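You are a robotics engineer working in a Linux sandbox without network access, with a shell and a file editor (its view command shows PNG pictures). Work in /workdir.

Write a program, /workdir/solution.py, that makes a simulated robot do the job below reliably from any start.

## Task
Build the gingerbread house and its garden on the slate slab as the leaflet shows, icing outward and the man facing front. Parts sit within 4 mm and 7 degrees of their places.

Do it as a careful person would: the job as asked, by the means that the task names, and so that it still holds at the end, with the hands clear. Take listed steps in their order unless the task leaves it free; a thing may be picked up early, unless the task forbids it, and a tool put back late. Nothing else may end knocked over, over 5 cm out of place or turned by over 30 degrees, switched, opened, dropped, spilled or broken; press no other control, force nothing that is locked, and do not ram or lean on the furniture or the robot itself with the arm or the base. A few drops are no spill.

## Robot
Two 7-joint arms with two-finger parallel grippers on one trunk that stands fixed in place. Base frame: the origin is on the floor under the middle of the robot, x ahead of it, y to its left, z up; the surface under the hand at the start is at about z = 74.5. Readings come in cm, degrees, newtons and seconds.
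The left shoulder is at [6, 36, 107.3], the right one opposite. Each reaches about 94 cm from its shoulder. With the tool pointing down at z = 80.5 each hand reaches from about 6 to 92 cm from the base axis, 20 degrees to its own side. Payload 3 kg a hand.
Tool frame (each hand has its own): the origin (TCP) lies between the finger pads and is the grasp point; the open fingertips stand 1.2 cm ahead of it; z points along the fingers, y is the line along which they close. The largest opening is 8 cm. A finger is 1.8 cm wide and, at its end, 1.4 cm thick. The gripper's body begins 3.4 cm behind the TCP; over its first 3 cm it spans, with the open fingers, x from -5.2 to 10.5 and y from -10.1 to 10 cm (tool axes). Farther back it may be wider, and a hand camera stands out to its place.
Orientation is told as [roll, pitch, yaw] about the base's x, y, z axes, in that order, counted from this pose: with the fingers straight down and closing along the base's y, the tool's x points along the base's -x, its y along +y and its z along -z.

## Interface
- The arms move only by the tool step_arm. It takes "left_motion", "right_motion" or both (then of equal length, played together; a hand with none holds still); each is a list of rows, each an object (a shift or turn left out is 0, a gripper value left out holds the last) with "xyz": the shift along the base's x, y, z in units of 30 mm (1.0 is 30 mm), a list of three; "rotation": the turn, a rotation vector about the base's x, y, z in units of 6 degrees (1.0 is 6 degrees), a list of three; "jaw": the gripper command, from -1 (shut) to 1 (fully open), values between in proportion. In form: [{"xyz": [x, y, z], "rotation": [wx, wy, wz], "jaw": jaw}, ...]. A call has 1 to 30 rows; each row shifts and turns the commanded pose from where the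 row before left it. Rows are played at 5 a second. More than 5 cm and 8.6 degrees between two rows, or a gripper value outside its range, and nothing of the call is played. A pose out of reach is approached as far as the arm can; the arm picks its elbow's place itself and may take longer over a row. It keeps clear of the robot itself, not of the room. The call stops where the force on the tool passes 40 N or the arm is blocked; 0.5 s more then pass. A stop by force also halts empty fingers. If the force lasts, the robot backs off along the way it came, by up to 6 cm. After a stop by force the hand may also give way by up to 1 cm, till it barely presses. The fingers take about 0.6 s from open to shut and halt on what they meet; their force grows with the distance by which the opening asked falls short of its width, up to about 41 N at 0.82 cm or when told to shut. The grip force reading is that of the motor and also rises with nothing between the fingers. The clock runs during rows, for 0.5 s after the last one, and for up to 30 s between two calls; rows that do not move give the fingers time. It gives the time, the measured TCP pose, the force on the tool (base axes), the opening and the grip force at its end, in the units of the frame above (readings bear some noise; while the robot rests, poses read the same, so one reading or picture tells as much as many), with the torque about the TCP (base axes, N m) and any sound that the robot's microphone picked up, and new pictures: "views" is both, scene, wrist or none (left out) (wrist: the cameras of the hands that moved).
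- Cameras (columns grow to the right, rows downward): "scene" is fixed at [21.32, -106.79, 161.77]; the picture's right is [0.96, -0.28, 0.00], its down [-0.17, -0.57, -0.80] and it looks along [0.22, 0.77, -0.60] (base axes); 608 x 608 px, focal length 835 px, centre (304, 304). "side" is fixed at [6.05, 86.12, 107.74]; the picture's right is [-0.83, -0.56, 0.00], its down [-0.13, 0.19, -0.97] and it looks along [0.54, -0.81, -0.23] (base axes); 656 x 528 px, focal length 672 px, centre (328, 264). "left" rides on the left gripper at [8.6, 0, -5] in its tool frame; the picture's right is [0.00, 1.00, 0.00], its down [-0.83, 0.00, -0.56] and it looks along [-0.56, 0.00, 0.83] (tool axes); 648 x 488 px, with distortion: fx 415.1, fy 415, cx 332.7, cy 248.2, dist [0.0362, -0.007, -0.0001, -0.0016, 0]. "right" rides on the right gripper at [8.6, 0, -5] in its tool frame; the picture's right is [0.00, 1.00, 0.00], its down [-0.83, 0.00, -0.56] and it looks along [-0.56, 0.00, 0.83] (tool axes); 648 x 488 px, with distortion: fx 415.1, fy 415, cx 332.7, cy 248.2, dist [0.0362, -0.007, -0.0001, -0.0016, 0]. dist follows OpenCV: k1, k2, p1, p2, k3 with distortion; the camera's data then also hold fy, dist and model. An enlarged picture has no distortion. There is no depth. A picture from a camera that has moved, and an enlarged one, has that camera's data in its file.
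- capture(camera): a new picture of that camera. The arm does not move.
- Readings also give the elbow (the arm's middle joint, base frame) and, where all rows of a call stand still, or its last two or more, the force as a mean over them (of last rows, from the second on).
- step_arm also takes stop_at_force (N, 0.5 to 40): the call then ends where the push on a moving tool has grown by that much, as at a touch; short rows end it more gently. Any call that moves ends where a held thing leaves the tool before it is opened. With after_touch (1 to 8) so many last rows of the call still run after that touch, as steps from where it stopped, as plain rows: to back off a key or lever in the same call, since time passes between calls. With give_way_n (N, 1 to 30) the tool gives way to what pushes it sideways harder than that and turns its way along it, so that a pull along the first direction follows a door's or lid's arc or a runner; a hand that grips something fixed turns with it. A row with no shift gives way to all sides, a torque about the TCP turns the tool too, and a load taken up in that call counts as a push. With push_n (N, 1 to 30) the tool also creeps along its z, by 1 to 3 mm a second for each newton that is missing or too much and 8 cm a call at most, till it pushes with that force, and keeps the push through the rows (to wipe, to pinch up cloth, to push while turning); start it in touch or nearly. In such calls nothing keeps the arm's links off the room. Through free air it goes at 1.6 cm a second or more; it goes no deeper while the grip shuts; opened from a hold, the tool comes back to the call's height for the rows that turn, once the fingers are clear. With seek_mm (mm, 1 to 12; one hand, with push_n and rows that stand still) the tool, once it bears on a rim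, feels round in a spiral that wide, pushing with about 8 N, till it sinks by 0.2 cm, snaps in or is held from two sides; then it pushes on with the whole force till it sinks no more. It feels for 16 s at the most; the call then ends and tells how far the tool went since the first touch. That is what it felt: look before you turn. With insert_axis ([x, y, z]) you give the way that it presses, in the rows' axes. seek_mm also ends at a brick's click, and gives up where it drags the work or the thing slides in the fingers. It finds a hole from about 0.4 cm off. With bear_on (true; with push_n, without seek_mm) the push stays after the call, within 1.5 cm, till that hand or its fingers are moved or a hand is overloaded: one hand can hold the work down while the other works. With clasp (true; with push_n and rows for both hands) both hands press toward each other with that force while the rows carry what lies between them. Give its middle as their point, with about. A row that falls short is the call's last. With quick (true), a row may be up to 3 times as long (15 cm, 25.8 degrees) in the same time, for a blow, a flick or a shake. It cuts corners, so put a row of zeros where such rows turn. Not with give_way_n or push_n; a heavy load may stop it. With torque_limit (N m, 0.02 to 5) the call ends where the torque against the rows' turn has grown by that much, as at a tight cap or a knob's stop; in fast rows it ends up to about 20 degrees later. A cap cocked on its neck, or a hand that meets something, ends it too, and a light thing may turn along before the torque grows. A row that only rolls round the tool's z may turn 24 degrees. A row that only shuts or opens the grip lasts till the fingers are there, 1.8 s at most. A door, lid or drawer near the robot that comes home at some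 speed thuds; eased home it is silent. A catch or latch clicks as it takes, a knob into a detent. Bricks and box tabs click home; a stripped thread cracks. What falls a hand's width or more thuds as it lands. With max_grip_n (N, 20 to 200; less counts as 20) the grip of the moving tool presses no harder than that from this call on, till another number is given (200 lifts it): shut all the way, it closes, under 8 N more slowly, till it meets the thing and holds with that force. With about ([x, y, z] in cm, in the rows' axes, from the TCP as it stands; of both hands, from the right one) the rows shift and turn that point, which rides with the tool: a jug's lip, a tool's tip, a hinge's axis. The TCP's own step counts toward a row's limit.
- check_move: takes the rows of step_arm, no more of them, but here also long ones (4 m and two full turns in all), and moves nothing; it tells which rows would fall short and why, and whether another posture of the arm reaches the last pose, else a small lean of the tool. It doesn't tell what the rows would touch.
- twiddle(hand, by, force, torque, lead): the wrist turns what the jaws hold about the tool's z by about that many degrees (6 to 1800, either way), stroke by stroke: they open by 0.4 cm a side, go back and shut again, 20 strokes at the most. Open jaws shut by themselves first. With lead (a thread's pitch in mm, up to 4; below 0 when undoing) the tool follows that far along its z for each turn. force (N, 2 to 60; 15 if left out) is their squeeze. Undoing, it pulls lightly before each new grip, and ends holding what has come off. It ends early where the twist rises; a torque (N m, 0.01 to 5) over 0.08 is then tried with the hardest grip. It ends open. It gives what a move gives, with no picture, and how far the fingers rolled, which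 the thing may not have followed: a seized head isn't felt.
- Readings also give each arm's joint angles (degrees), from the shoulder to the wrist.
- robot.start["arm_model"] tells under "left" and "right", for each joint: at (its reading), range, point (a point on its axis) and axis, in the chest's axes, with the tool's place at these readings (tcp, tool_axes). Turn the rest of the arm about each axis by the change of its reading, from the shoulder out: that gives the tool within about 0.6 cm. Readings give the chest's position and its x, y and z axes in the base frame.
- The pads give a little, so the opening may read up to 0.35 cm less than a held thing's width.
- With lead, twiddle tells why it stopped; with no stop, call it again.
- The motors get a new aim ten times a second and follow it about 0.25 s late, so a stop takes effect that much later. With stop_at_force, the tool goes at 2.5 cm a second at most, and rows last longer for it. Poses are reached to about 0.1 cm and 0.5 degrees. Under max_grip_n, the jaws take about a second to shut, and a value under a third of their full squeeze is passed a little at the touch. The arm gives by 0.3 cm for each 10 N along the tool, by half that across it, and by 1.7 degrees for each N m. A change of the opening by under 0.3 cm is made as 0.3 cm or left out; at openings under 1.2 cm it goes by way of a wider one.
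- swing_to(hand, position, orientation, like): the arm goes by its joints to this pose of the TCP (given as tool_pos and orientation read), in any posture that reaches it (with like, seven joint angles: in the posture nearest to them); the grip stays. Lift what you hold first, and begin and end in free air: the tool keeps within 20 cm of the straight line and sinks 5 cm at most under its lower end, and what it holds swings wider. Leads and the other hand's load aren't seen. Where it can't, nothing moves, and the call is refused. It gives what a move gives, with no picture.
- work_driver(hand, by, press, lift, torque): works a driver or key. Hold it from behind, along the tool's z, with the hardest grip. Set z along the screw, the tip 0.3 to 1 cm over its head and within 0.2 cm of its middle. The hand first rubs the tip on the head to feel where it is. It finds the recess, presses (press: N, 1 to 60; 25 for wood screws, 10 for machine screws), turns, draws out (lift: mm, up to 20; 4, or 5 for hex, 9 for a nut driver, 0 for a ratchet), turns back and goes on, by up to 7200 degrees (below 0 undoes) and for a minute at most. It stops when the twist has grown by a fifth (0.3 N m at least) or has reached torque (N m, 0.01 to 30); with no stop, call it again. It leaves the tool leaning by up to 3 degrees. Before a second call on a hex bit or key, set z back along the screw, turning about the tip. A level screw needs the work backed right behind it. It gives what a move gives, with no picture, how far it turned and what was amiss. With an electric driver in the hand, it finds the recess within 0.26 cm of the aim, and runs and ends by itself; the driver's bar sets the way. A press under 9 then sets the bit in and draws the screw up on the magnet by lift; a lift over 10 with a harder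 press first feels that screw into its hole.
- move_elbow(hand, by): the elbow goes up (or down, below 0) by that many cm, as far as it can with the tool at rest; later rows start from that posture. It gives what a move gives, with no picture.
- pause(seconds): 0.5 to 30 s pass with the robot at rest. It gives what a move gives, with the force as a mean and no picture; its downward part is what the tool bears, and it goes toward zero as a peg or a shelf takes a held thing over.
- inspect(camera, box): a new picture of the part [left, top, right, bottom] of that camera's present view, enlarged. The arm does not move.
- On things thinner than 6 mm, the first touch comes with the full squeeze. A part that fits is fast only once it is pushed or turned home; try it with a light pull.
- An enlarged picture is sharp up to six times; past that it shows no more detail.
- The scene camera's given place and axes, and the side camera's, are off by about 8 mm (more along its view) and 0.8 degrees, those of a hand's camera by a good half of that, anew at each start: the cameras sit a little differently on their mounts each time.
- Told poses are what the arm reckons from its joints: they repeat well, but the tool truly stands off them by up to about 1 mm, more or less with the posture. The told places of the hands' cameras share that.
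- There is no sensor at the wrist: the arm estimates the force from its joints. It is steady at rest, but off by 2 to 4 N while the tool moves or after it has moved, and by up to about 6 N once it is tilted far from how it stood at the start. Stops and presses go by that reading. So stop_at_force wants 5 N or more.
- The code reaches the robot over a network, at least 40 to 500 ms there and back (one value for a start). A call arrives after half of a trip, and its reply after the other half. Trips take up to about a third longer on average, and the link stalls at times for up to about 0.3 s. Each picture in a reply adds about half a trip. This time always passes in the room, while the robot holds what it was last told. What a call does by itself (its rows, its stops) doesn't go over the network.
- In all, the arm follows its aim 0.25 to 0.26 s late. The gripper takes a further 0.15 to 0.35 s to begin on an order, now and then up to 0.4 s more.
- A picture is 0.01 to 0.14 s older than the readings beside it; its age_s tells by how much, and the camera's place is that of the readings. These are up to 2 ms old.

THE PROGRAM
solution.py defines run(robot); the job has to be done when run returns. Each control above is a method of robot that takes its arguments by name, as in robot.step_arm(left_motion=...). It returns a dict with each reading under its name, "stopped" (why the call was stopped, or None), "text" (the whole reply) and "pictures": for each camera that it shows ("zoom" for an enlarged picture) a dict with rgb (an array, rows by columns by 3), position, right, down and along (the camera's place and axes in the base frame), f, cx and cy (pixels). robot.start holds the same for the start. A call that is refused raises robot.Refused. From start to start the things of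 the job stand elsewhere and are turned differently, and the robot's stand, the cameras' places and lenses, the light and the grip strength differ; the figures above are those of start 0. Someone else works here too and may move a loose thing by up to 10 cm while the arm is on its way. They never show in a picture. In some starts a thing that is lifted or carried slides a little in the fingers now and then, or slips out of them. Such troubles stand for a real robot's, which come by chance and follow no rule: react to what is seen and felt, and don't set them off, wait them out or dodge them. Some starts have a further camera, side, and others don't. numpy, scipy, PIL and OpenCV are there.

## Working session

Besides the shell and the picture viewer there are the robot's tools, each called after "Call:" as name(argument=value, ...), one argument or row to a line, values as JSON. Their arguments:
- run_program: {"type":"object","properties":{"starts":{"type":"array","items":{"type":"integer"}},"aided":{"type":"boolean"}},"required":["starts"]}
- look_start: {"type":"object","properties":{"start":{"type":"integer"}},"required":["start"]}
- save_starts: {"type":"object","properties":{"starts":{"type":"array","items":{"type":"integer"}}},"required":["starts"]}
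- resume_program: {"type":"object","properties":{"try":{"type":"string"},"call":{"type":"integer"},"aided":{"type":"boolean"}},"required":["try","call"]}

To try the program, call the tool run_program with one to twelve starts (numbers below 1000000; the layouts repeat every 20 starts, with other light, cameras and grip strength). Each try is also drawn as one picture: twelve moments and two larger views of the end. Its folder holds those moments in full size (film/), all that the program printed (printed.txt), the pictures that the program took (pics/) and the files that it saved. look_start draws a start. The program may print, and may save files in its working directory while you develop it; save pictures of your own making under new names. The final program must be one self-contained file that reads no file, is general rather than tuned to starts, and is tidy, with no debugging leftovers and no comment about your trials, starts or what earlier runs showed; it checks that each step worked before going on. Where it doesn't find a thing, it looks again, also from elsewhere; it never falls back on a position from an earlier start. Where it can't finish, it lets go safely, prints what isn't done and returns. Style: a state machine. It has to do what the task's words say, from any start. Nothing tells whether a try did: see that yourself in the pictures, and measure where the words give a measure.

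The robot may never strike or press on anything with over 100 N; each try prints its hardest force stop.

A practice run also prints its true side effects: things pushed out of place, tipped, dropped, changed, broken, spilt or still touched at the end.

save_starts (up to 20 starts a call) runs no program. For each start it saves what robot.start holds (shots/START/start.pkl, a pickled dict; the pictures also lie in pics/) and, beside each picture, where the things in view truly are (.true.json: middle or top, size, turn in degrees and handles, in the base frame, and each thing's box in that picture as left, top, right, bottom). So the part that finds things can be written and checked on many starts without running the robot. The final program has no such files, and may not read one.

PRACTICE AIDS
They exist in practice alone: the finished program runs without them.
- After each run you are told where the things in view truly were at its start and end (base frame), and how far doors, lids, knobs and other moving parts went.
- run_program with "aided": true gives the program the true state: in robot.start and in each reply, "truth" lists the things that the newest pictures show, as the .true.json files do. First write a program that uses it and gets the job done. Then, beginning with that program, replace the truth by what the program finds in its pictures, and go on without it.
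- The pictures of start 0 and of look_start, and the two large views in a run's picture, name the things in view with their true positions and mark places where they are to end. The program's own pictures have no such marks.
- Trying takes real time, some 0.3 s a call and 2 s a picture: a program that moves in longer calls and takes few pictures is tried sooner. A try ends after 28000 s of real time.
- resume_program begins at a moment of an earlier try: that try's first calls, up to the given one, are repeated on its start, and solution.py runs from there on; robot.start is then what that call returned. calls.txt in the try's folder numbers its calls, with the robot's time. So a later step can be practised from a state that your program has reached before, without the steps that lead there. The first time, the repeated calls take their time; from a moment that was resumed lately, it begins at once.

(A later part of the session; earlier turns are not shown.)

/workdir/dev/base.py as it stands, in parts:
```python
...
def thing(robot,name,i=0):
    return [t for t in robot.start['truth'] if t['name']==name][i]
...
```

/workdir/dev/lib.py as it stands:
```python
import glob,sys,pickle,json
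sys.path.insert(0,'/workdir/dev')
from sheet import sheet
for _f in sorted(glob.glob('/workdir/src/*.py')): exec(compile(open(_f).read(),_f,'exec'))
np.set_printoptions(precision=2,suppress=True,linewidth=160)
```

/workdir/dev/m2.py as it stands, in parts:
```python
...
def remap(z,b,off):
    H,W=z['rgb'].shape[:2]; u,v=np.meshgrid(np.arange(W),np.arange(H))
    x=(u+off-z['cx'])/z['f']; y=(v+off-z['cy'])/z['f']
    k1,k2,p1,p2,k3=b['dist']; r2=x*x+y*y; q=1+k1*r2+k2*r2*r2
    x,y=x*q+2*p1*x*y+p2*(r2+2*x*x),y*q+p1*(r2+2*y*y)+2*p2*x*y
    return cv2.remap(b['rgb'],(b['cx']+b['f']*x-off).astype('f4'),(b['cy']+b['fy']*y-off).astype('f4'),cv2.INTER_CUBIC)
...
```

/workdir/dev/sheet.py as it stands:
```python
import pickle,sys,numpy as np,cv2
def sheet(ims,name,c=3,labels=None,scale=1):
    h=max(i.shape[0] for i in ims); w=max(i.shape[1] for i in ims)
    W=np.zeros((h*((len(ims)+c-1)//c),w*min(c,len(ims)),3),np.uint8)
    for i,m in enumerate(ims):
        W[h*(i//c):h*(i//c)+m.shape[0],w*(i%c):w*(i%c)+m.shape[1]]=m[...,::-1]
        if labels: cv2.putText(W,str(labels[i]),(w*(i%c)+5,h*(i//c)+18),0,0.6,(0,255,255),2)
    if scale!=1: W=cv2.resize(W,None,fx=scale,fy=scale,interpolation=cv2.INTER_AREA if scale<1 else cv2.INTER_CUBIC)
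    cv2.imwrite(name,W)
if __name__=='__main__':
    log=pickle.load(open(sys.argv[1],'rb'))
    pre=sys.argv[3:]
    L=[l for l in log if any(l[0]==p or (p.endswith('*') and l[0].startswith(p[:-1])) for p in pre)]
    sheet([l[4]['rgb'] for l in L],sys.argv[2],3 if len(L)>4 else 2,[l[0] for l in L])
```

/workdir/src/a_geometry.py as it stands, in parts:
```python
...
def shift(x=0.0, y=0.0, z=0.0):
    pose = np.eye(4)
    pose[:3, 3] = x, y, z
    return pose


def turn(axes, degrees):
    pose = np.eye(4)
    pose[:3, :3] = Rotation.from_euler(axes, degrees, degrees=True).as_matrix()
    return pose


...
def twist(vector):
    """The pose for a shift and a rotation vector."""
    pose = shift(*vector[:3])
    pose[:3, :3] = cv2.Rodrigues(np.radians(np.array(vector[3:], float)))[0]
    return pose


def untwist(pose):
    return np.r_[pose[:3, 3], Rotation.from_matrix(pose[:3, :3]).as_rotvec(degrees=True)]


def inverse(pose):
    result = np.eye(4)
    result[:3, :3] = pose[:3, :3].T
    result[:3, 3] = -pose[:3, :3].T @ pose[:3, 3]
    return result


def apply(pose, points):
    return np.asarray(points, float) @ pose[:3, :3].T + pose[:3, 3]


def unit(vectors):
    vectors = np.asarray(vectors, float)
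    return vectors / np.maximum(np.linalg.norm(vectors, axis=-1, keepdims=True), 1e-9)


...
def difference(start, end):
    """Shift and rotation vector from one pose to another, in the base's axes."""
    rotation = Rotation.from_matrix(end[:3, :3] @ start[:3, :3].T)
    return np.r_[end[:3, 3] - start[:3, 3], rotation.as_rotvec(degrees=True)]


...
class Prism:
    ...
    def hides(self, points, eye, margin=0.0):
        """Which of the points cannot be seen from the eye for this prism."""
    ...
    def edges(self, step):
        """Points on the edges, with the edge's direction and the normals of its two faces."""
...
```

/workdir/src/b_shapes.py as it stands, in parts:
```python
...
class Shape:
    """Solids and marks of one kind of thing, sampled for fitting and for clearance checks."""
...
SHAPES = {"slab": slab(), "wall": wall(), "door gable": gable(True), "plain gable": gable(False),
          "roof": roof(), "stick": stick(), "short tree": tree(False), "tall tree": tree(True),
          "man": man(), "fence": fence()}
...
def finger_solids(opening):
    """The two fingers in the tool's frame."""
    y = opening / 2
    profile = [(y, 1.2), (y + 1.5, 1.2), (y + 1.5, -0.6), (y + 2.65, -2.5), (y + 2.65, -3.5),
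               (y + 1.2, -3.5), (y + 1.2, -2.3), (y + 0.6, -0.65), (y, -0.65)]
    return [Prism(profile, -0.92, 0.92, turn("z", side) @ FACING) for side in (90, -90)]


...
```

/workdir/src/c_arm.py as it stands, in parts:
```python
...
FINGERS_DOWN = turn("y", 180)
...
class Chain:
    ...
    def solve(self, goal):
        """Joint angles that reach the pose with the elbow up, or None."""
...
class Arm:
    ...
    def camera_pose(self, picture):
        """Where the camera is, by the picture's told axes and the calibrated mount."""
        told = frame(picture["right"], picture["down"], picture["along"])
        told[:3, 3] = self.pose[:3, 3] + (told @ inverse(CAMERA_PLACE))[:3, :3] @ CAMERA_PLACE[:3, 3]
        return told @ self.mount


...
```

Call:
run_program(
  starts=[1,7],
  aided=true,
)

```text
start 1: the program ran to its end; ended at 46 s after 32 calls; force stops 0; side effects: none; picture: runs/007_start1/film.png
truly, at the start (base frame, cm): slate slab middle [56.6, -12.1, 75.6], turned -99.0 degrees; gingerbread wall middle [43.3, 15.8, 78.3], turned -90.0 degrees; gingerbread door gable middle [57.8, 15.8, 80.9], turned -90.0 degrees; short biscuit tree middle [43.3, 27.3, 78.3], turned -90.0 degrees; tall biscuit tree middle [57.8, 27.3, 79.3], turned -90.0 degrees; gingerbread roof middle [50.0, -37.0, 76.4], turned -90.0 degrees; gingerbread wall middle [50.3, 15.8, 78.3], turned -90.0 degrees; gingerbread plain gable middle [65.8, 15.8, 80.9], turned -90.0 degrees; short biscuit tree middle [50.3, 27.3, 78.3], turned -90.0 degrees; tall biscuit tree middle [65.8, 27.3, 79.3], turned -90.0 degrees; gingerbread roof middle [46.5, -53.1, 76.4], turned 77.0 degrees; gingerbread man middle [68.0, -37.5, 78.6], turned -90.0 degrees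; chocolate biscuit fence middle [68.0, -47.5, 77.0], turned -90.0 degrees; candy stick middle [61.5, -42.5, 76.6], turned 1.0 degrees; second biscuit board middle [57.0, -43.5, 75.4], turned -90.0 degrees; first biscuit board middle [54.8, 19.8, 75.3], turned -90.0 degrees
truly, at the end (base frame, cm): slate slab middle [56.6, -12.1, 75.6], turned -99.0 degrees; gingerbread wall middle [43.3, 15.8, 78.3], turned -90.0 degrees; gingerbread door gable middle [57.8, 15.8, 80.9], turned -90.0 degrees; short biscuit tree middle [43.3, 27.3, 78.3], turned -90.0 degrees; tall biscuit tree middle [57.8, 27.3, 79.3], turned -90.0 degrees; gingerbread roof middle [50.0, -37.0, 76.4], turned -90.0 degrees; gingerbread wall middle [50.3, 15.8, 78.3], turned -90.0 degrees; gingerbread plain gable middle [65.8, 15.8, 80.9], turned -90.0 degrees; short biscuit tree middle [50.3, 27.3, 78.3], turned -90.0 degrees; tall biscuit tree middle [65.8, 27.3, 79.3], turned -90.0 degrees; gingerbread roof middle [46.5, -53.1, 76.4], turned 77.0 degrees; gingerbread man middle [68.0, -37.5, 78.6], turned -90.0 degrees; chocolate biscuit fence middle [68.0, -47.5, 77.0], turned -90.0 degrees; candy stick middle [61.5, -42.5, 76.6], turned 1.0 degrees; second biscuit board middle [57.0, -43.5, 75.4], turned -90.0 degrees
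no ik left [ 58.6 -13.2  99. ]
clock 45.4

start 7: the program ran to its end; ended at 50 s after 34 calls; force stops 0; side effects: none; picture: runs/007_start7/film.png
truly, at the start (base frame, cm): slate slab middle [38.5, -4.8, 75.6], turned -89.0 degrees; gingerbread wall middle [31.0, 21.2, 78.3], turned -91.0 degrees; gingerbread door gable middle [45.5, 21.0, 80.9], turned -91.0 degrees; short biscuit tree middle [31.1, 32.7, 78.3], turned -91.0 degrees; tall biscuit tree middle [45.6, 32.5, 79.3], turned -91.0 degrees; gingerbread roof middle [27.6, -29.7, 76.4], turned -5.0 degrees; gingerbread wall middle [38.0, 21.1, 78.3], turned -91.0 degrees; gingerbread plain gable middle [53.5, 20.8, 80.9], turned -91.0 degrees; short biscuit tree middle [38.1, 32.6, 78.3], turned -91.0 degrees; tall biscuit tree middle [53.6, 32.3, 79.3], turned -91.0 degrees; gingerbread roof middle [37.7, -44.6, 76.4], turned -28.0 degrees; gingerbread man middle [53.7, -34.4, 78.6], turned -98.0 degrees; chocolate biscuit fence middle [52.3, -44.3, 77.0], turned -98.0 degrees; candy stick middle [46.6, -38.5, 76.6], turned -8.0 degrees; gingerbread leaflet middle [75.4, -7.3, 87.8], turned -87.0 degrees; first biscuit board middle [42.5, 25.0, 75.3], turned -91.0 degrees
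truly, at the end (base frame, cm): slate slab middle [38.5, -4.8, 75.6], turned -89.0 degrees; gingerbread wall middle [31.0, 21.2, 78.3], turned -91.0 degrees; gingerbread door gable middle [45.5, 21.0, 80.9], turned -91.0 degrees; short biscuit tree middle [31.1, 32.7, 78.3], turned -91.0 degrees; tall biscuit tree middle [45.6, 32.5, 79.3], turned -91.0 degrees; gingerbread roof middle [27.6, -29.7, 76.4], turned -5.0 degrees; gingerbread wall middle [38.0, 21.1, 78.3], turned -91.0 degrees; gingerbread plain gable middle [53.5, 20.8, 80.9], turned -91.0 degrees; short biscuit tree middle [38.1, 32.6, 78.3], turned -91.0 degrees; tall biscuit tree middle [53.6, 32.3, 79.3], turned -91.0 degrees; gingerbread roof middle [37.7, -44.6, 76.4], turned -28.0 degrees; gingerbread man middle [53.7, -34.4, 78.6], turned -98.0 degrees; chocolate biscuit fence middle [52.3, -44.3, 77.0], turned -98.0 degrees; candy stick middle [46.6, -38.5, 76.6], turned -8.0 degrees; second biscuit board middle [42.0, -38.8, 75.4], turned -98.0 degrees; first biscuit board middle [42.5, 25.0, 75.3], turned -91.0 degrees
clock 50.3
```

```bash
cd /workdir; cat > dev/logsheet.py <<'E'
import sys,pickle
from sheet import sheet
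L=pickle.load(open(sys.argv[1],'rb'))['log']
sel=sys.argv[4:]
L=[l for i,l in enumerate(L) if not sel or str(i) in sel or any(l['tag'].startswith(s) for s in sel)]
sheet([l['pic']['rgb'] for l in L],'/tmp/s.png',int(sys.argv[2]),[l['side'][0]+' '+l['tag'] for l in L],float(sys.argv[3]))
E
export PYTHONPATH=dev:$PYTHONPATH; python3 dev/logsheet.py runs/007_start7/log.pkl 4 0.66
```

```text
(no output)
```

View /tmp/s.png

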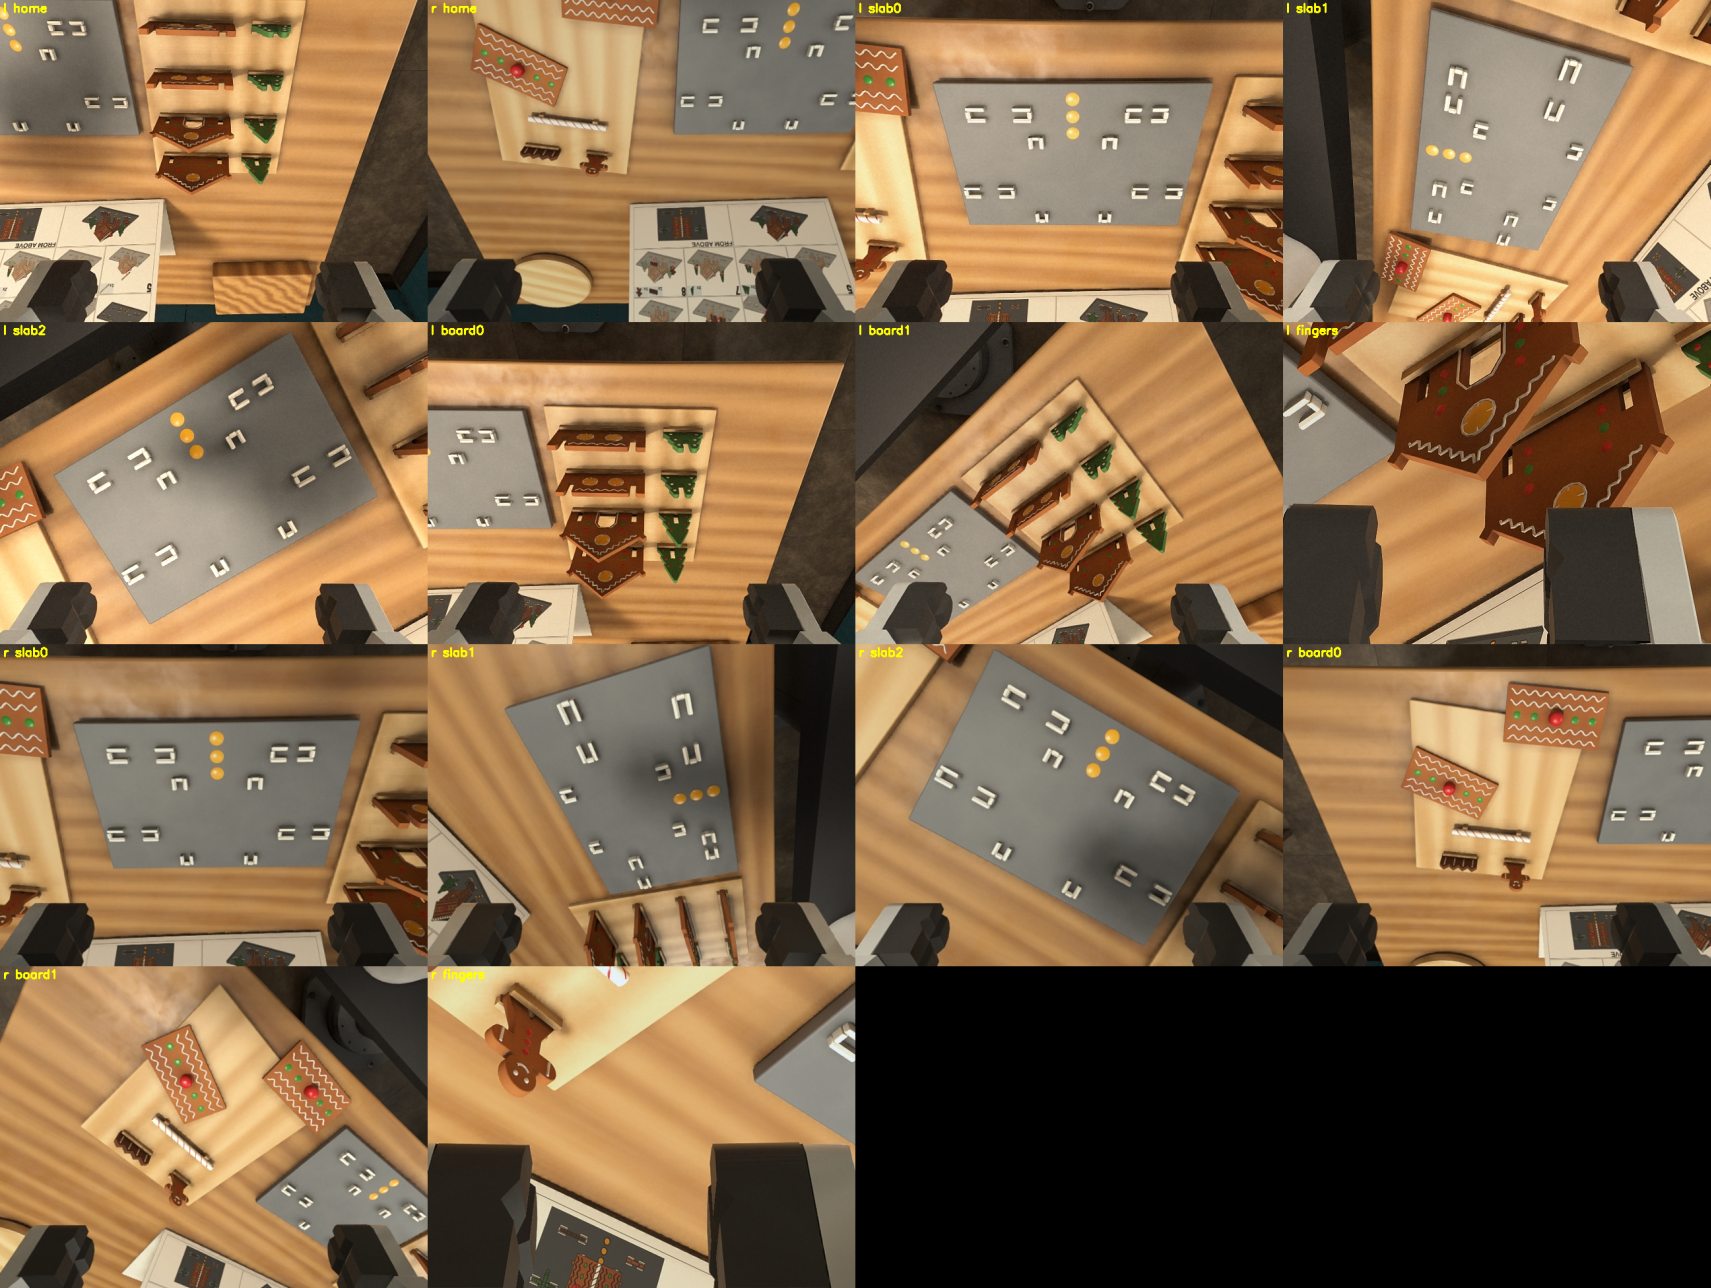

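```bash
cd /workdir; cat > src/d_fit.py <<'E'


# ---------------------------------------------------------------- fitting shapes to pictures

@dataclass(eq=False)
class Thing:
    kind: str
    pose: np.ndarray

    @property
    def shape(self):
        return SHAPES[self.kind]

    @property
    def middle(self):
        return apply(self.pose, self.shape.middle)

    def solids(self):
        return [(solid, self.pose) for solid in self.shape.solids]


class View:
    """A picture, the camera's pose (x right, y down, z ahead) and the hands that may hide things."""

    def __init__(self, picture, pose, hands):
        self.rgb = picture["rgb"].astype(np.float32)
        self.pose, self.hands = pose, hands
        self.focal = np.array([picture["f"], picture.get("fy", picture["f"])])
        self.centre = np.array([picture["cx"], picture["cy"]]) - 0.5
        self.distortion = picture.get("dist", np.zeros(5))
        self.size = np.array(self.rgb.shape[1::-1])
        self.blurs = {}

    @property
    def eye(self):
        return self.pose[:3, 3]

    def project(self, points):
        local = (points - self.eye) @ self.pose[:3, :3]
        x, y = np.moveaxis(local[..., :2] / np.maximum(local[..., 2:], 1e-3), -1, 0)
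        k1, k2, p1, p2, _ = self.distortion
        r2 = np.minimum(x * x + y * y, 2.0)
        radial = 1 + k1 * r2 + k2 * r2 * r2
        x, y = (x * radial + 2 * p1 * x * y + p2 * (r2 + 2 * x * x),
                y * radial + 2 * p2 * x * y + p1 * (r2 + 2 * y * y))
        return np.stack([x, y], -1) * self.focal + self.centre

    def contains(self, pixels, border=3):
        return ((pixels > border) & (pixels < self.size - 1 - border)).all(-1)

    def shows(self, points, blockers, margin=0.15):
        """Which points are in the picture and not behind a hand or one of the blockers."""
        shown = self.contains(self.project(points))
        for solid, pose in self.hands + blockers:
            if shown.any():
                to_own = inverse(pose)
                shown[shown] = ~solid.hides(apply(to_own, points[shown]), apply(to_own, self.eye), margin)
        return shown

    def sample(self, pixels, blur):
        if blur not in self.blurs:
            self.blurs[blur] = cv2.GaussianBlur(self.rgb, (0, 0), blur)
        return cv2.remap(self.blurs[blur], pixels.astype(np.float32), None, cv2.INTER_LINEAR,
                         borderMode=cv2.BORDER_REPLICATE)


def visible_edges(shape, pose, view, blockers):
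    """Indices of the shape's edge points that the view shows, with a weight and a side for each."""
    eye = apply(inverse(pose), view.eye)
    point, way, a, b = shape.edges.transpose(1, 0, 2)
    sight = unit(eye - point)
    facing_a, facing_b = (sight * a).sum(1), (sight * b).sum(1)
    outline = np.where(shape.painted, facing_a > 0.3, facing_a * facing_b < 0)
    crease = ~shape.painted & (np.minimum(facing_a, facing_b) > 0.15) & ((a * b).sum(1) < 0.6)
    chosen = np.flatnonzero((outline | crease) & (np.abs((sight * way).sum(1)) < 0.93))
    outward = np.where(shape.painted[:, None], b, unit(a + b))
    lifted = point + 0.04 * np.where(shape.painted[:, None], a, outward)
    chosen = chosen[view.contains(view.project(apply(pose, point[chosen])))]
    for solid in shape.solids:
        chosen = chosen[~solid.hides(lifted[chosen], eye, 0.01)]
    chosen = chosen[view.shows(apply(pose, (lifted + 0.3 * sight)[chosen]), blockers)]
    return chosen, outline[chosen], outward[chosen]


@dataclass
class Matches:
    """For each edge point of a shape, the strongest edges of a picture near it."""
    slopes: np.ndarray
    offsets: np.ndarray
    strengths: np.ndarray
    weights: np.ndarray
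    noise: np.ndarray


def match_edges(shape, pose, view, blockers, pivot, spread, slack):
    """Searches across each visible edge, as far as the spread of the pose may have moved it."""
    chosen, outline, outward = visible_edges(shape, pose, view, blockers)
    if len(chosen) < 4:
        return None
    points = apply(pose, shape.edges[chosen, 0])
    across = unit(np.cross(shape.edges[chosen, 1] @ pose[:3, :3].T, points - view.eye))
    across *= np.sign((across * (outward @ pose[:3, :3].T)).sum(1) + 1e-9)[:, None]
    pixels = view.project(points)
    along = unit(view.project(points + 0.01 * shape.edges[chosen, 1] @ pose[:3, :3].T) - pixels)
    normal = along @ np.array([[0, 1], [-1, 0]])
    scale = ((view.project(points + 0.01 * across) - pixels) * normal).sum(1) * 100
    normal, scale = normal * np.sign(scale)[:, None], np.abs(scale)

    own = across @ pivot[:3, :3]
    slopes = np.c_[own, np.radians(np.cross(apply(inverse(pivot), points), own))]
    reach = np.median(scale * (2.5 * np.linalg.norm(slopes * spread, axis=1) + slack)) + 3
    step = 0.7 * 2 ** int(np.clip(np.log2(max(reach / 28, np.median(scale) / 60, 1)) + 0.5, 0, 3))
    ticks = step * np.arange(-int(reach / step) - 2, int(reach / step) + 3)
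    lines = pixels[:, None] + ticks[:, None] * normal[:, None]
    profile = np.mean([view.sample(lines + k * step * along[:, None], step) for k in (-1.7, 0, 1.7)], axis=0)
    change = profile[:, 2:] - profile[:, :-2]
    contrast = np.linalg.norm(change, axis=2) / (profile[:, 1:-1].mean(2) + 40)
    before, peak, after = contrast[:, :-2], contrast[:, 1:-1], contrast[:, 2:]
    offsets = ticks[2:-2] + step * (before - after) / np.minimum(2 * (before - 2 * peak + after), -1e-9)
    strengths = ((peak >= before) & (peak > after)) * peak ** 2 / (peak ** 2 + 0.09 ** 2)
    unexpected = (change[:, 1:-1].sum(2) > 0) == shape.brighter[chosen, None]
    strengths *= np.where(unexpected & outline[:, None], 0.45, 1.0)
    best = np.argsort(-strengths, axis=1)[:, :2 + int(min(len(ticks) / 10, 5))]
    return Matches(slopes, np.take_along_axis(offsets, best, 1) / scale[:, None],
                   np.take_along_axis(strengths, best, 1),
                   np.where(outline, 1.0, 0.3), np.hypot(0.025, 0.6 / scale))


@dataclass
class Fit:
    pose: np.ndarray
    support: float = 0.0
    seen: float = 0.0


def settle(matches, steps, so_far, spread, widths):
    """Draws each of the trial steps to the nearest strong edges; gives the best and its support."""
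    for width in widths:
        width = np.hypot(width, matches.noise)
        misses = matches.offsets - (steps @ matches.slopes.T)[..., None]
        likeness = matches.strengths * np.exp(-0.5 * (misses / width[:, None]) ** 2)
        nearest = likeness.argmax(2)[..., None]
        likeness, misses = (np.take_along_axis(a, nearest, 2)[..., 0] for a in (likeness, misses))
        weights = matches.weights * likeness / (likeness + 0.15) / width ** 2 / 3
        normal = np.einsum("mn,ni,nj->mij", weights, matches.slopes, matches.slopes, optimize=True)
        pull = (weights * misses) @ matches.slopes - (steps + so_far) / spread ** 2
        steps = steps + np.linalg.solve(normal + np.diag(spread ** -2.0), pull[..., None])[..., 0]
    score = np.log(likeness + 0.15) @ matches.weights / 3 - 0.5 * (((steps + so_far) / spread) ** 2).sum(1)
    best = score.argmax()
    return steps[best], np.average(likeness[best], weights=matches.weights)


def fit(shape, pose, views, spread, blockers=(), pivot=None):
    """The pose near the given one in which the shape's edges agree best with the pictures.

    The spread tells how far off the pose may be, along and about the axes of the pivot.
    """
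    spread = np.array(spread, float)
    pivot = shift(*apply(pose, shape.middle)) if pivot is None else pivot
    trials = np.random.default_rng(0).normal(size=(100, 6)) * spread
    rounds = [(1.0, 0.1, trials, [0.2, 0.2, 0.14, 0.1, 0.07, 0.05, 0.05]),
              (0.2, 0.15, trials[:12] * 0.2, [0.1, 0.07, 0.05, 0.03, 0.02]),
              (0.0, 0.1, trials[:1] * 0, [0.04, 0.02, 0.01, 0, 0, 0.03])]
    so_far, result = np.zeros(6), Fit(pose)
    for share, slack, steps, widths in rounds:
        found = [match_edges(shape, result.pose, view, list(blockers), pivot, share * spread, slack) for view in views]
        found = [m for m in found if m]
        if not found:
            return Fit(pose)
        count = min(m.offsets.shape[1] for m in found)
        thinning = 1 + sum(len(m.noise) for m in found) * len(steps) // 30000
        matches = Matches(*(np.concatenate(parts)[::thinning] for parts in zip(
            *[(m.slopes, m.offsets[:, :count], m.strengths[:, :count], m.weights, m.noise) for m in found])))
        step, support = settle(matches, np.r_[[np.zeros(6)], steps[1:]], so_far, spread, widths)
        so_far = so_far + step
        result = Fit(pivot @ twist(so_far) @ inverse(pivot) @ pose, support, matches.weights.sum())
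    return result
E
cat > dev/tools.py <<'E'
from lib import *
import time
NAMES={'slate slab':'slab','gingerbread wall':'wall','gingerbread door gable':'door gable','gingerbread plain gable':'plain gable','short biscuit tree':'short tree','tall biscuit tree':'tall tree','gingerbread roof':'roof','gingerbread man':'man','chocolate biscuit fence':'fence','candy stick':'stick'}
def true_things(truth):
    out=[]
    for t in truth:
        k=NAMES.get(t['name'])
        if not k: continue
        z={'slab':75.7,'stick':t['centre'][2]}.get(k,75.3)
        out.append(Thing(k,shift(*t['centre'][:2],z)@turn('z',t['yaw']+(90 if k=='stick' else 0)*0)))
    return out
class FakeArm(Arm):
    def __init__(s,pose,opening,mount=np.eye(4)): s.pose,s.opening,s.mount=pose,opening,mount
def view_of(l,mount=np.eye(4)):
    arms={s:FakeArm(l['poses'][s],l['openings'][s],mount) for s in l['poses']}
    own=arms[l['side']]
    hands=[(s,own.pose) for s in finger_solids(round(own.opening,2))]+[x for s,a in arms.items() if a is not own for x in a.solids()]
    return View(l['pic'],own.camera_pose(l['pic']),hands)
def overlay(view,things,k=1,others=True):
    im=cv2.resize(view.rgb.astype('u1'),None,fx=k,fy=k,interpolation=cv2.INTER_CUBIC)
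    for t in things:
        bl=[s for o in things if o is not t and o.kind!='slab' for s in o.solids()] if others else []
        c,o,_=visible_edges(t.shape,t.pose,view,bl)
        for p,oo in zip((view.project(apply(t.pose,t.shape.edges[c,0]))+.5)*k-.5,o):
            cv2.circle(im,tuple(np.round(p*16).astype(int)),14 if k<2 else 20,(0,255,255) if oo else (255,0,255),-1,cv2.LINE_AA,4)
    return im
def crop(im,view,thing,k=1,pad=15):
    p=view.project(apply(thing.pose,thing.shape.skin))*k
    a=np.maximum(p.min(0)-pad,0).astype(int); b=(p.max(0)+pad).astype(int)
    return im[a[1]:b[1],a[0]:b[0]]
E
cat > /tmp/a.py <<'E'
from tools import *
D=pickle.load(open('runs/007_start7/log.pkl','rb')); T=true_things(D['truth'])
print([(t['name'],t['yaw'],t['size']) for t in D['truth'] if 'stick' in t['name']])
S=[t for t in T if t.kind=='slab'][0]
ims=[]
for l in D['log']:
    if not l['tag'].startswith('slab'): continue
    v=view_of(l); t=time.time()
    f=fit(S.shape,S.pose,[v],[.6,.6,.6,.8,.8,1.0])
    print(l['side'],l['tag'],difference(S.pose,f.pose),round(f.support,2),round(f.seen),round(time.time()-t,2), 'mount',untwist(inverse(v.pose)@S.pose@inverse(f.pose)@v.pose))
    ims.append(overlay(v,[Thing('slab',f.pose)],2)[100:800,200:1150])
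sheet(ims[:1]+ims[4:5],'/tmp/s.png',2)
E
export PYTHONPATH=dev:$PYTHONPATH; python3 /tmp/a.py
```

```text
[('candy stick', -8.0, [1.0, 1.0, 13.0])]
left slab0 [ 0.06 -0.29  0.15  0.3   0.03 -0.75] 0.6 734 0.08 mount [ 0.22 -0.15  0.1  -0.03  0.11 -0.8 ]
left slab1 [-0.36 -0.12  0.16  0.17 -0.42 -0.56] 0.58 696 0.08 mount [ 0.41 -0.15  0.12 -0.06 -0.04 -0.71]
left slab2 [-0.15 -0.33  0.11  0.2  -0.19 -0.87] 0.65 658 0.08 mount [ 0.46 -0.02  0.11  0.06 -0.19 -0.89]
right slab0 [-0.59 -0.18  0.55  0.14  0.27 -0.48] 0.59 727 0.08 mount [ 0.11  0.06  0.77 -0.27  0.12 -0.48]
right slab1 [ 0.11 -0.7   0.47 -0.2  -0.01 -0.47] 0.6 687 0.07 mount [ 0.1   0.14  0.75 -0.19  0.31 -0.35]
right slab2 [-0.15 -0.31  0.78 -0.02  0.   -0.51] 0.63 658 0.07 mount [ 0.16  0.2   0.8  -0.01  0.06 -0.51]
```

View /tmp/s.png

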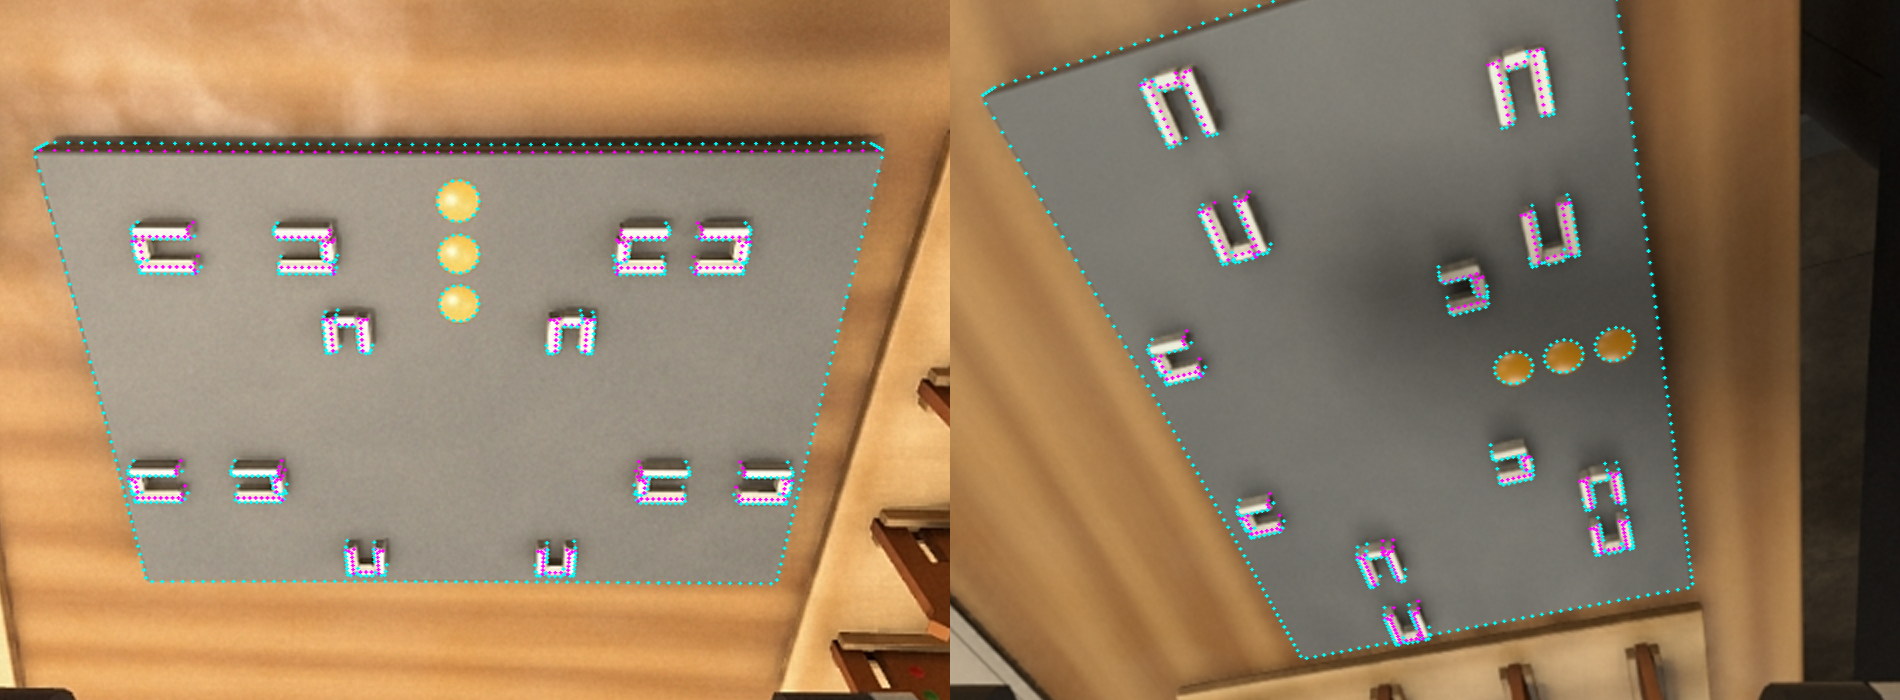

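```bash
cd /workdir; cat >> dev/tools.py <<'E'
def old_log(path):
    out={}
    for l in pickle.load(open(path,'rb')):
        def P(p,R): T=np.eye(4); T[:3,:3]=R; T[:3,3]=p; return T
        o='left' if l[1]=='right' else 'right'
        d=dict(tag=l[0],side=l[1],pic=l[4],poses={l[1]:P(l[2],l[3])},openings={l[1]:8.0})
        if len(l)>5: d['poses'][o]=P(l[5],l[6]); d['openings']={'left':l[7],'right':l[8]}
        out[l[0]]=d
    return out
E
cat > /tmp/a.py <<'E'
from tools import *
L=old_log('runs/006_start0/log.pkl'); print(list(L))
M=twist(np.load('/tmp/cal0.npy')[4:10])
ims=[]
for tag,kind,z in [('giwall_z0','wall',80.3),('gidoor_z0','door gable',84.9),('shbiscuit_z0','short tree',80.5),('tabiscuit_z0','tall tree',82.3)]:
    l=L[tag]; v=view_of(l,M); tool=l['poses']['left']
    p=tool@FINGERS_DOWN@shift(z=-(z-75.3)); s=SHAPES[kind]
    f=fit(s,p,[v],[.3,.3,.3,1,1,1]); print(kind,difference(p,f.pose),round(f.support,2),round(f.seen))
    ims.append(overlay(v,[Thing(kind,f.pose)],1.4))
sheet(ims,'/tmp/s.png',2)
E
export PYTHONPATH=dev:$PYTHONPATH; python3 /tmp/a.py
```

```text
['slab0', 'slab1', 'slab2', 'slab3', 'slab4', 'giwall', 'giwall_z0', 'owngiwall', 'gidoor', 'gidoor_z0', 'owngidoor', 'shbiscuit', 'shbiscuit_z0', 'ownshbiscuit', 'tabiscuit', 'tabiscuit_z0', 'owntabiscuit', 'ownroof', 'roofside', 'roofside_z0', 'roofside_z1', 'roofend', 'roofend_z0', 'roofunder', 'roofunder_z0']
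wall [-0.01 -0.14  0.04 -0.15 -0.21  0.25] 0.68 246
door gable [-0.02 -0.13  0.04 -0.54 -0.28  0.23] 0.66 311
short tree [ 0.01 -0.1   0.11 -0.15 -0.16 -0.01] 0.86 108
tall tree [ 0.   -0.05  0.04 -0.15  0.48  0.11] 0.61 131
```

View /tmp/s.png

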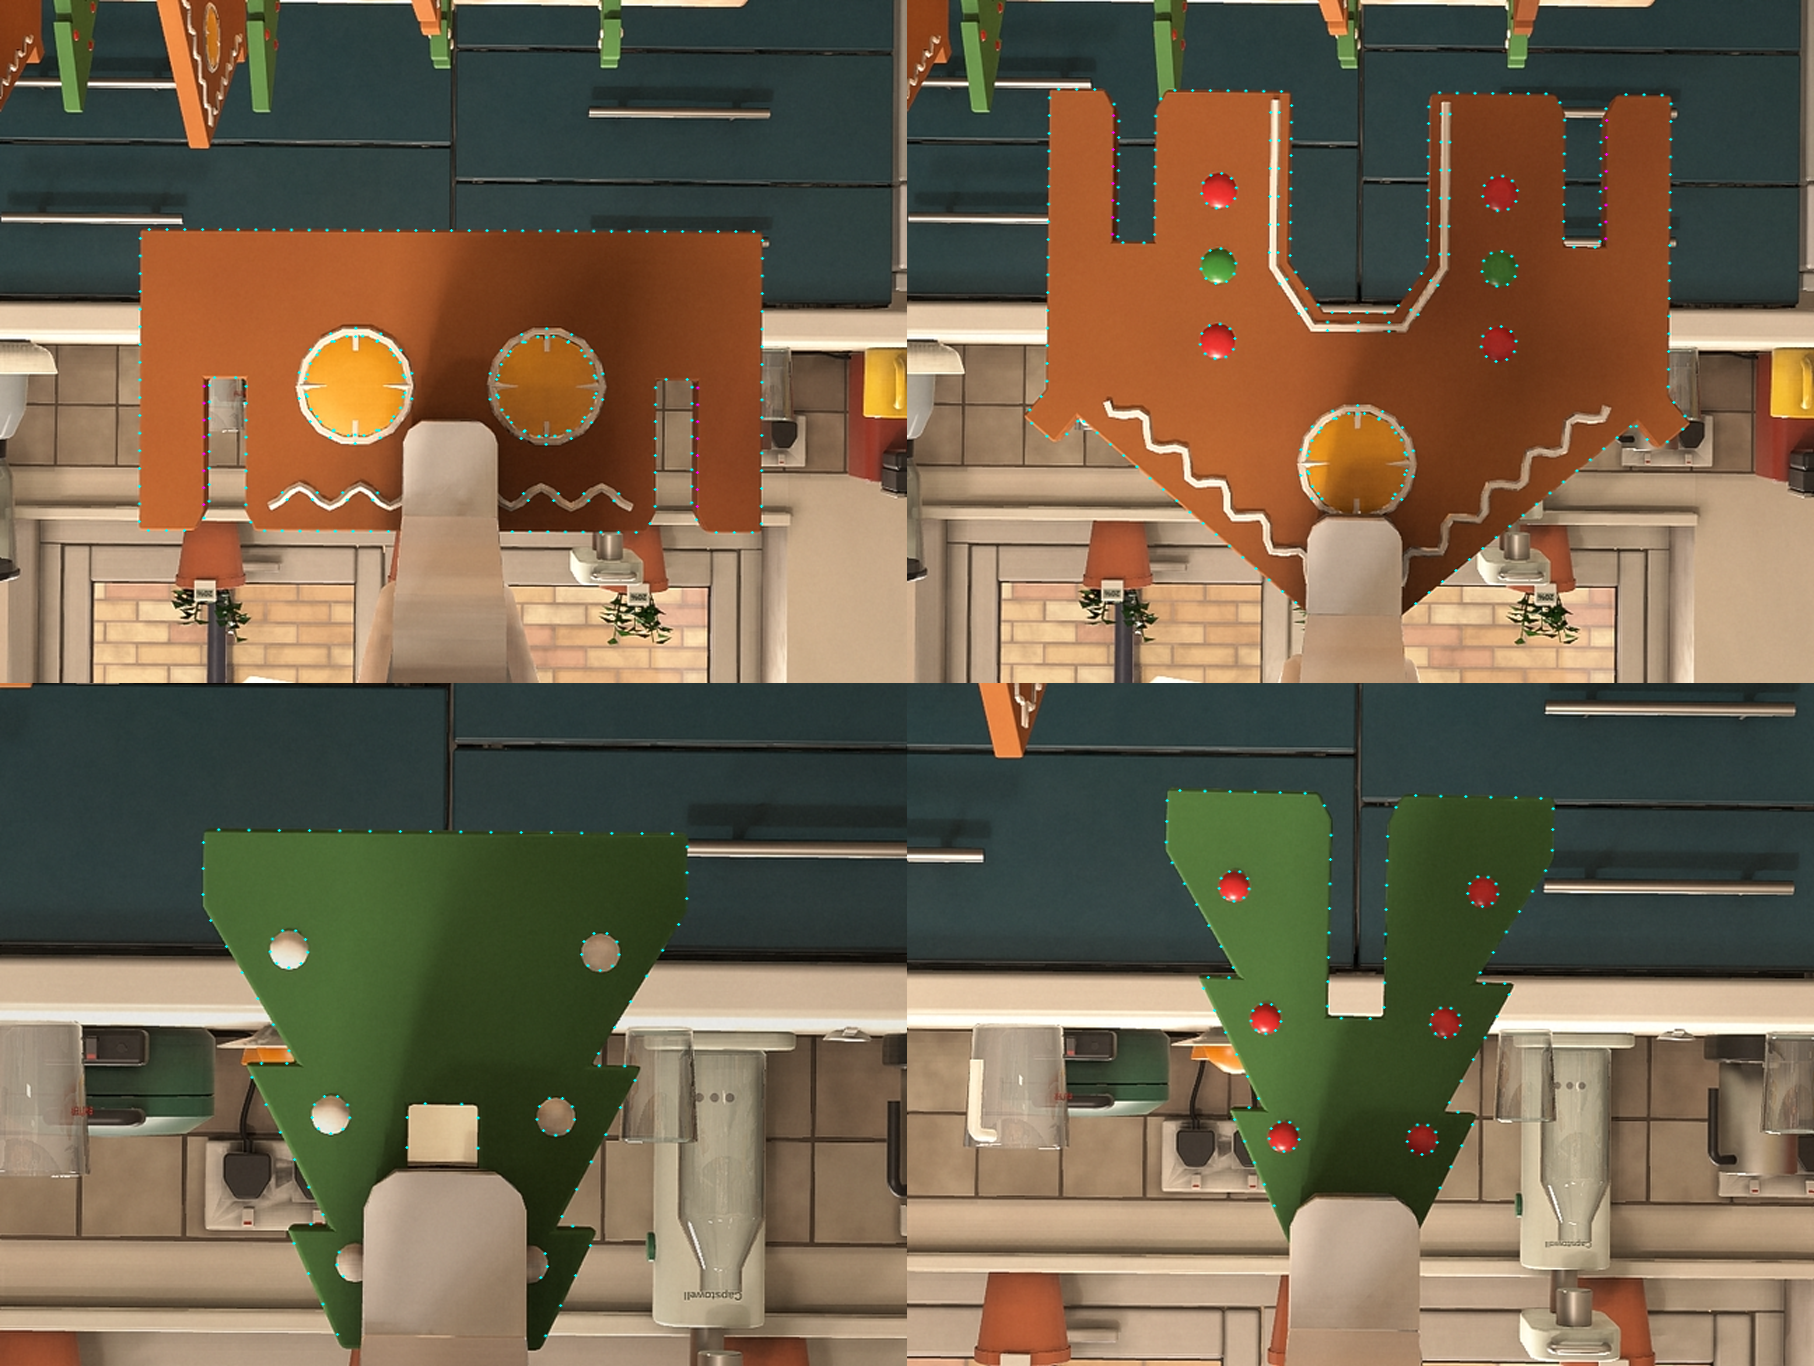

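```bash
cd /workdir; cat > /tmp/a.py <<'E'
from tools import *
L=old_log('runs/004_start0/log.pkl'); print(list(L))
M=twist(np.load('/tmp/cal0.npy')[4:10])
T=true_things(json.load(open('shots/0/pics/000_scene.true.json'))['things'])
ims=[];lab=[]
for t in T:
    if t.kind not in('man','fence','roof','stick'): continue
    best=None
    for tag,l in L.items():
        if not tag.startswith(('m0','rtop')): continue
        v=view_of(l,M); p=v.project(apply(t.pose,t.shape.skin))
        if v.contains(p).mean()<.8: continue
        a=cv2.contourArea(cv2.convexHull(p.astype('f4')))
        if best is None or a>best[0]: best=(a,tag,v)
    if not best: continue
    v=best[2]; f=fit(t.shape,t.pose,[v],[.3,.3,.1,.3,.3,1]); print(t.kind,best[1],difference(t.pose,f.pose),round(f.support,2),round(f.seen))
    ims.append(overlay(v,[Thing(t.kind,f.pose)],1))
D=pickle.load(open('runs/007_start7/log.pkl','rb'))
for l in D['log']:
    if l['tag']=='fingers':
        v=view_of(l); v.hands=[]; o=round(l['openings'][l['side']],2); print(o)
        SHAPES['f']=Shape(finger_solids(o),step=.1); p=l['poses'][l['side']]
        f=fit(SHAPES['f'],p,[v],[.4,.4,.4,.5,.5,.5],pivot=p); print(untwist(inverse(v.pose)@p@inverse(f.pose)@v.pose),f.support)
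        ims.append(overlay(v,[Thing('f',f.pose)],1))
sheet(ims,'/tmp/s.png',3)
E
export PYTHONPATH=dev:$PYTHONPATH; python3 /tmp/a.py
```

```text
['top', 'top_z0', 'top_z1', 'top_z2', 'top_z3', 'top_z4', 'top_z5', 'top_z6', 'top_z7', 'obl0', 'obl0_z0', 'obl0_z1', 'obl0_z2', 'obl90', 'obl90_z0', 'obl90_z1', 'obl90_z2', 'obl45', 'oblm60', 'b0', 'b0_z0', 'b0_z1', 'b0_z2', 'b0_z3', 'b0_z4', 'b0_z5', 'b0_z6', 'b0_z7', 'btop', 'm0', 'm0_z0', 'm0_z1', 'm0_z2', 'rtop', 'rtop_z0', 'rtop_z1', 'rtop_z2']
roof rtop_z0 [-0.02 -0.    0.08  0.07  0.11  0.2 ] 0.78 412
roof rtop_z1 [ 0.04 -0.    0.04  0.04  0.08  0.13] 0.7 451
man m0_z0 [-0.2  -0.06  0.2   0.16  0.09  0.12] 0.63 153
fence m0_z1 [-0.   -0.05  0.02  0.   -0.02 -0.1 ] 0.75 104
stick rtop_z2 [-0.02  0.03  0.04  0.03  0.01 -0.87] 0.86 120
2.02
[ 0.47 -0.41  0.06  0.04 -0.1  -0.39] 0.7417965873447065
2.0
[ 0.28 -0.12  0.7   0.04  0.    0.  ] 0.8683512280828588
```

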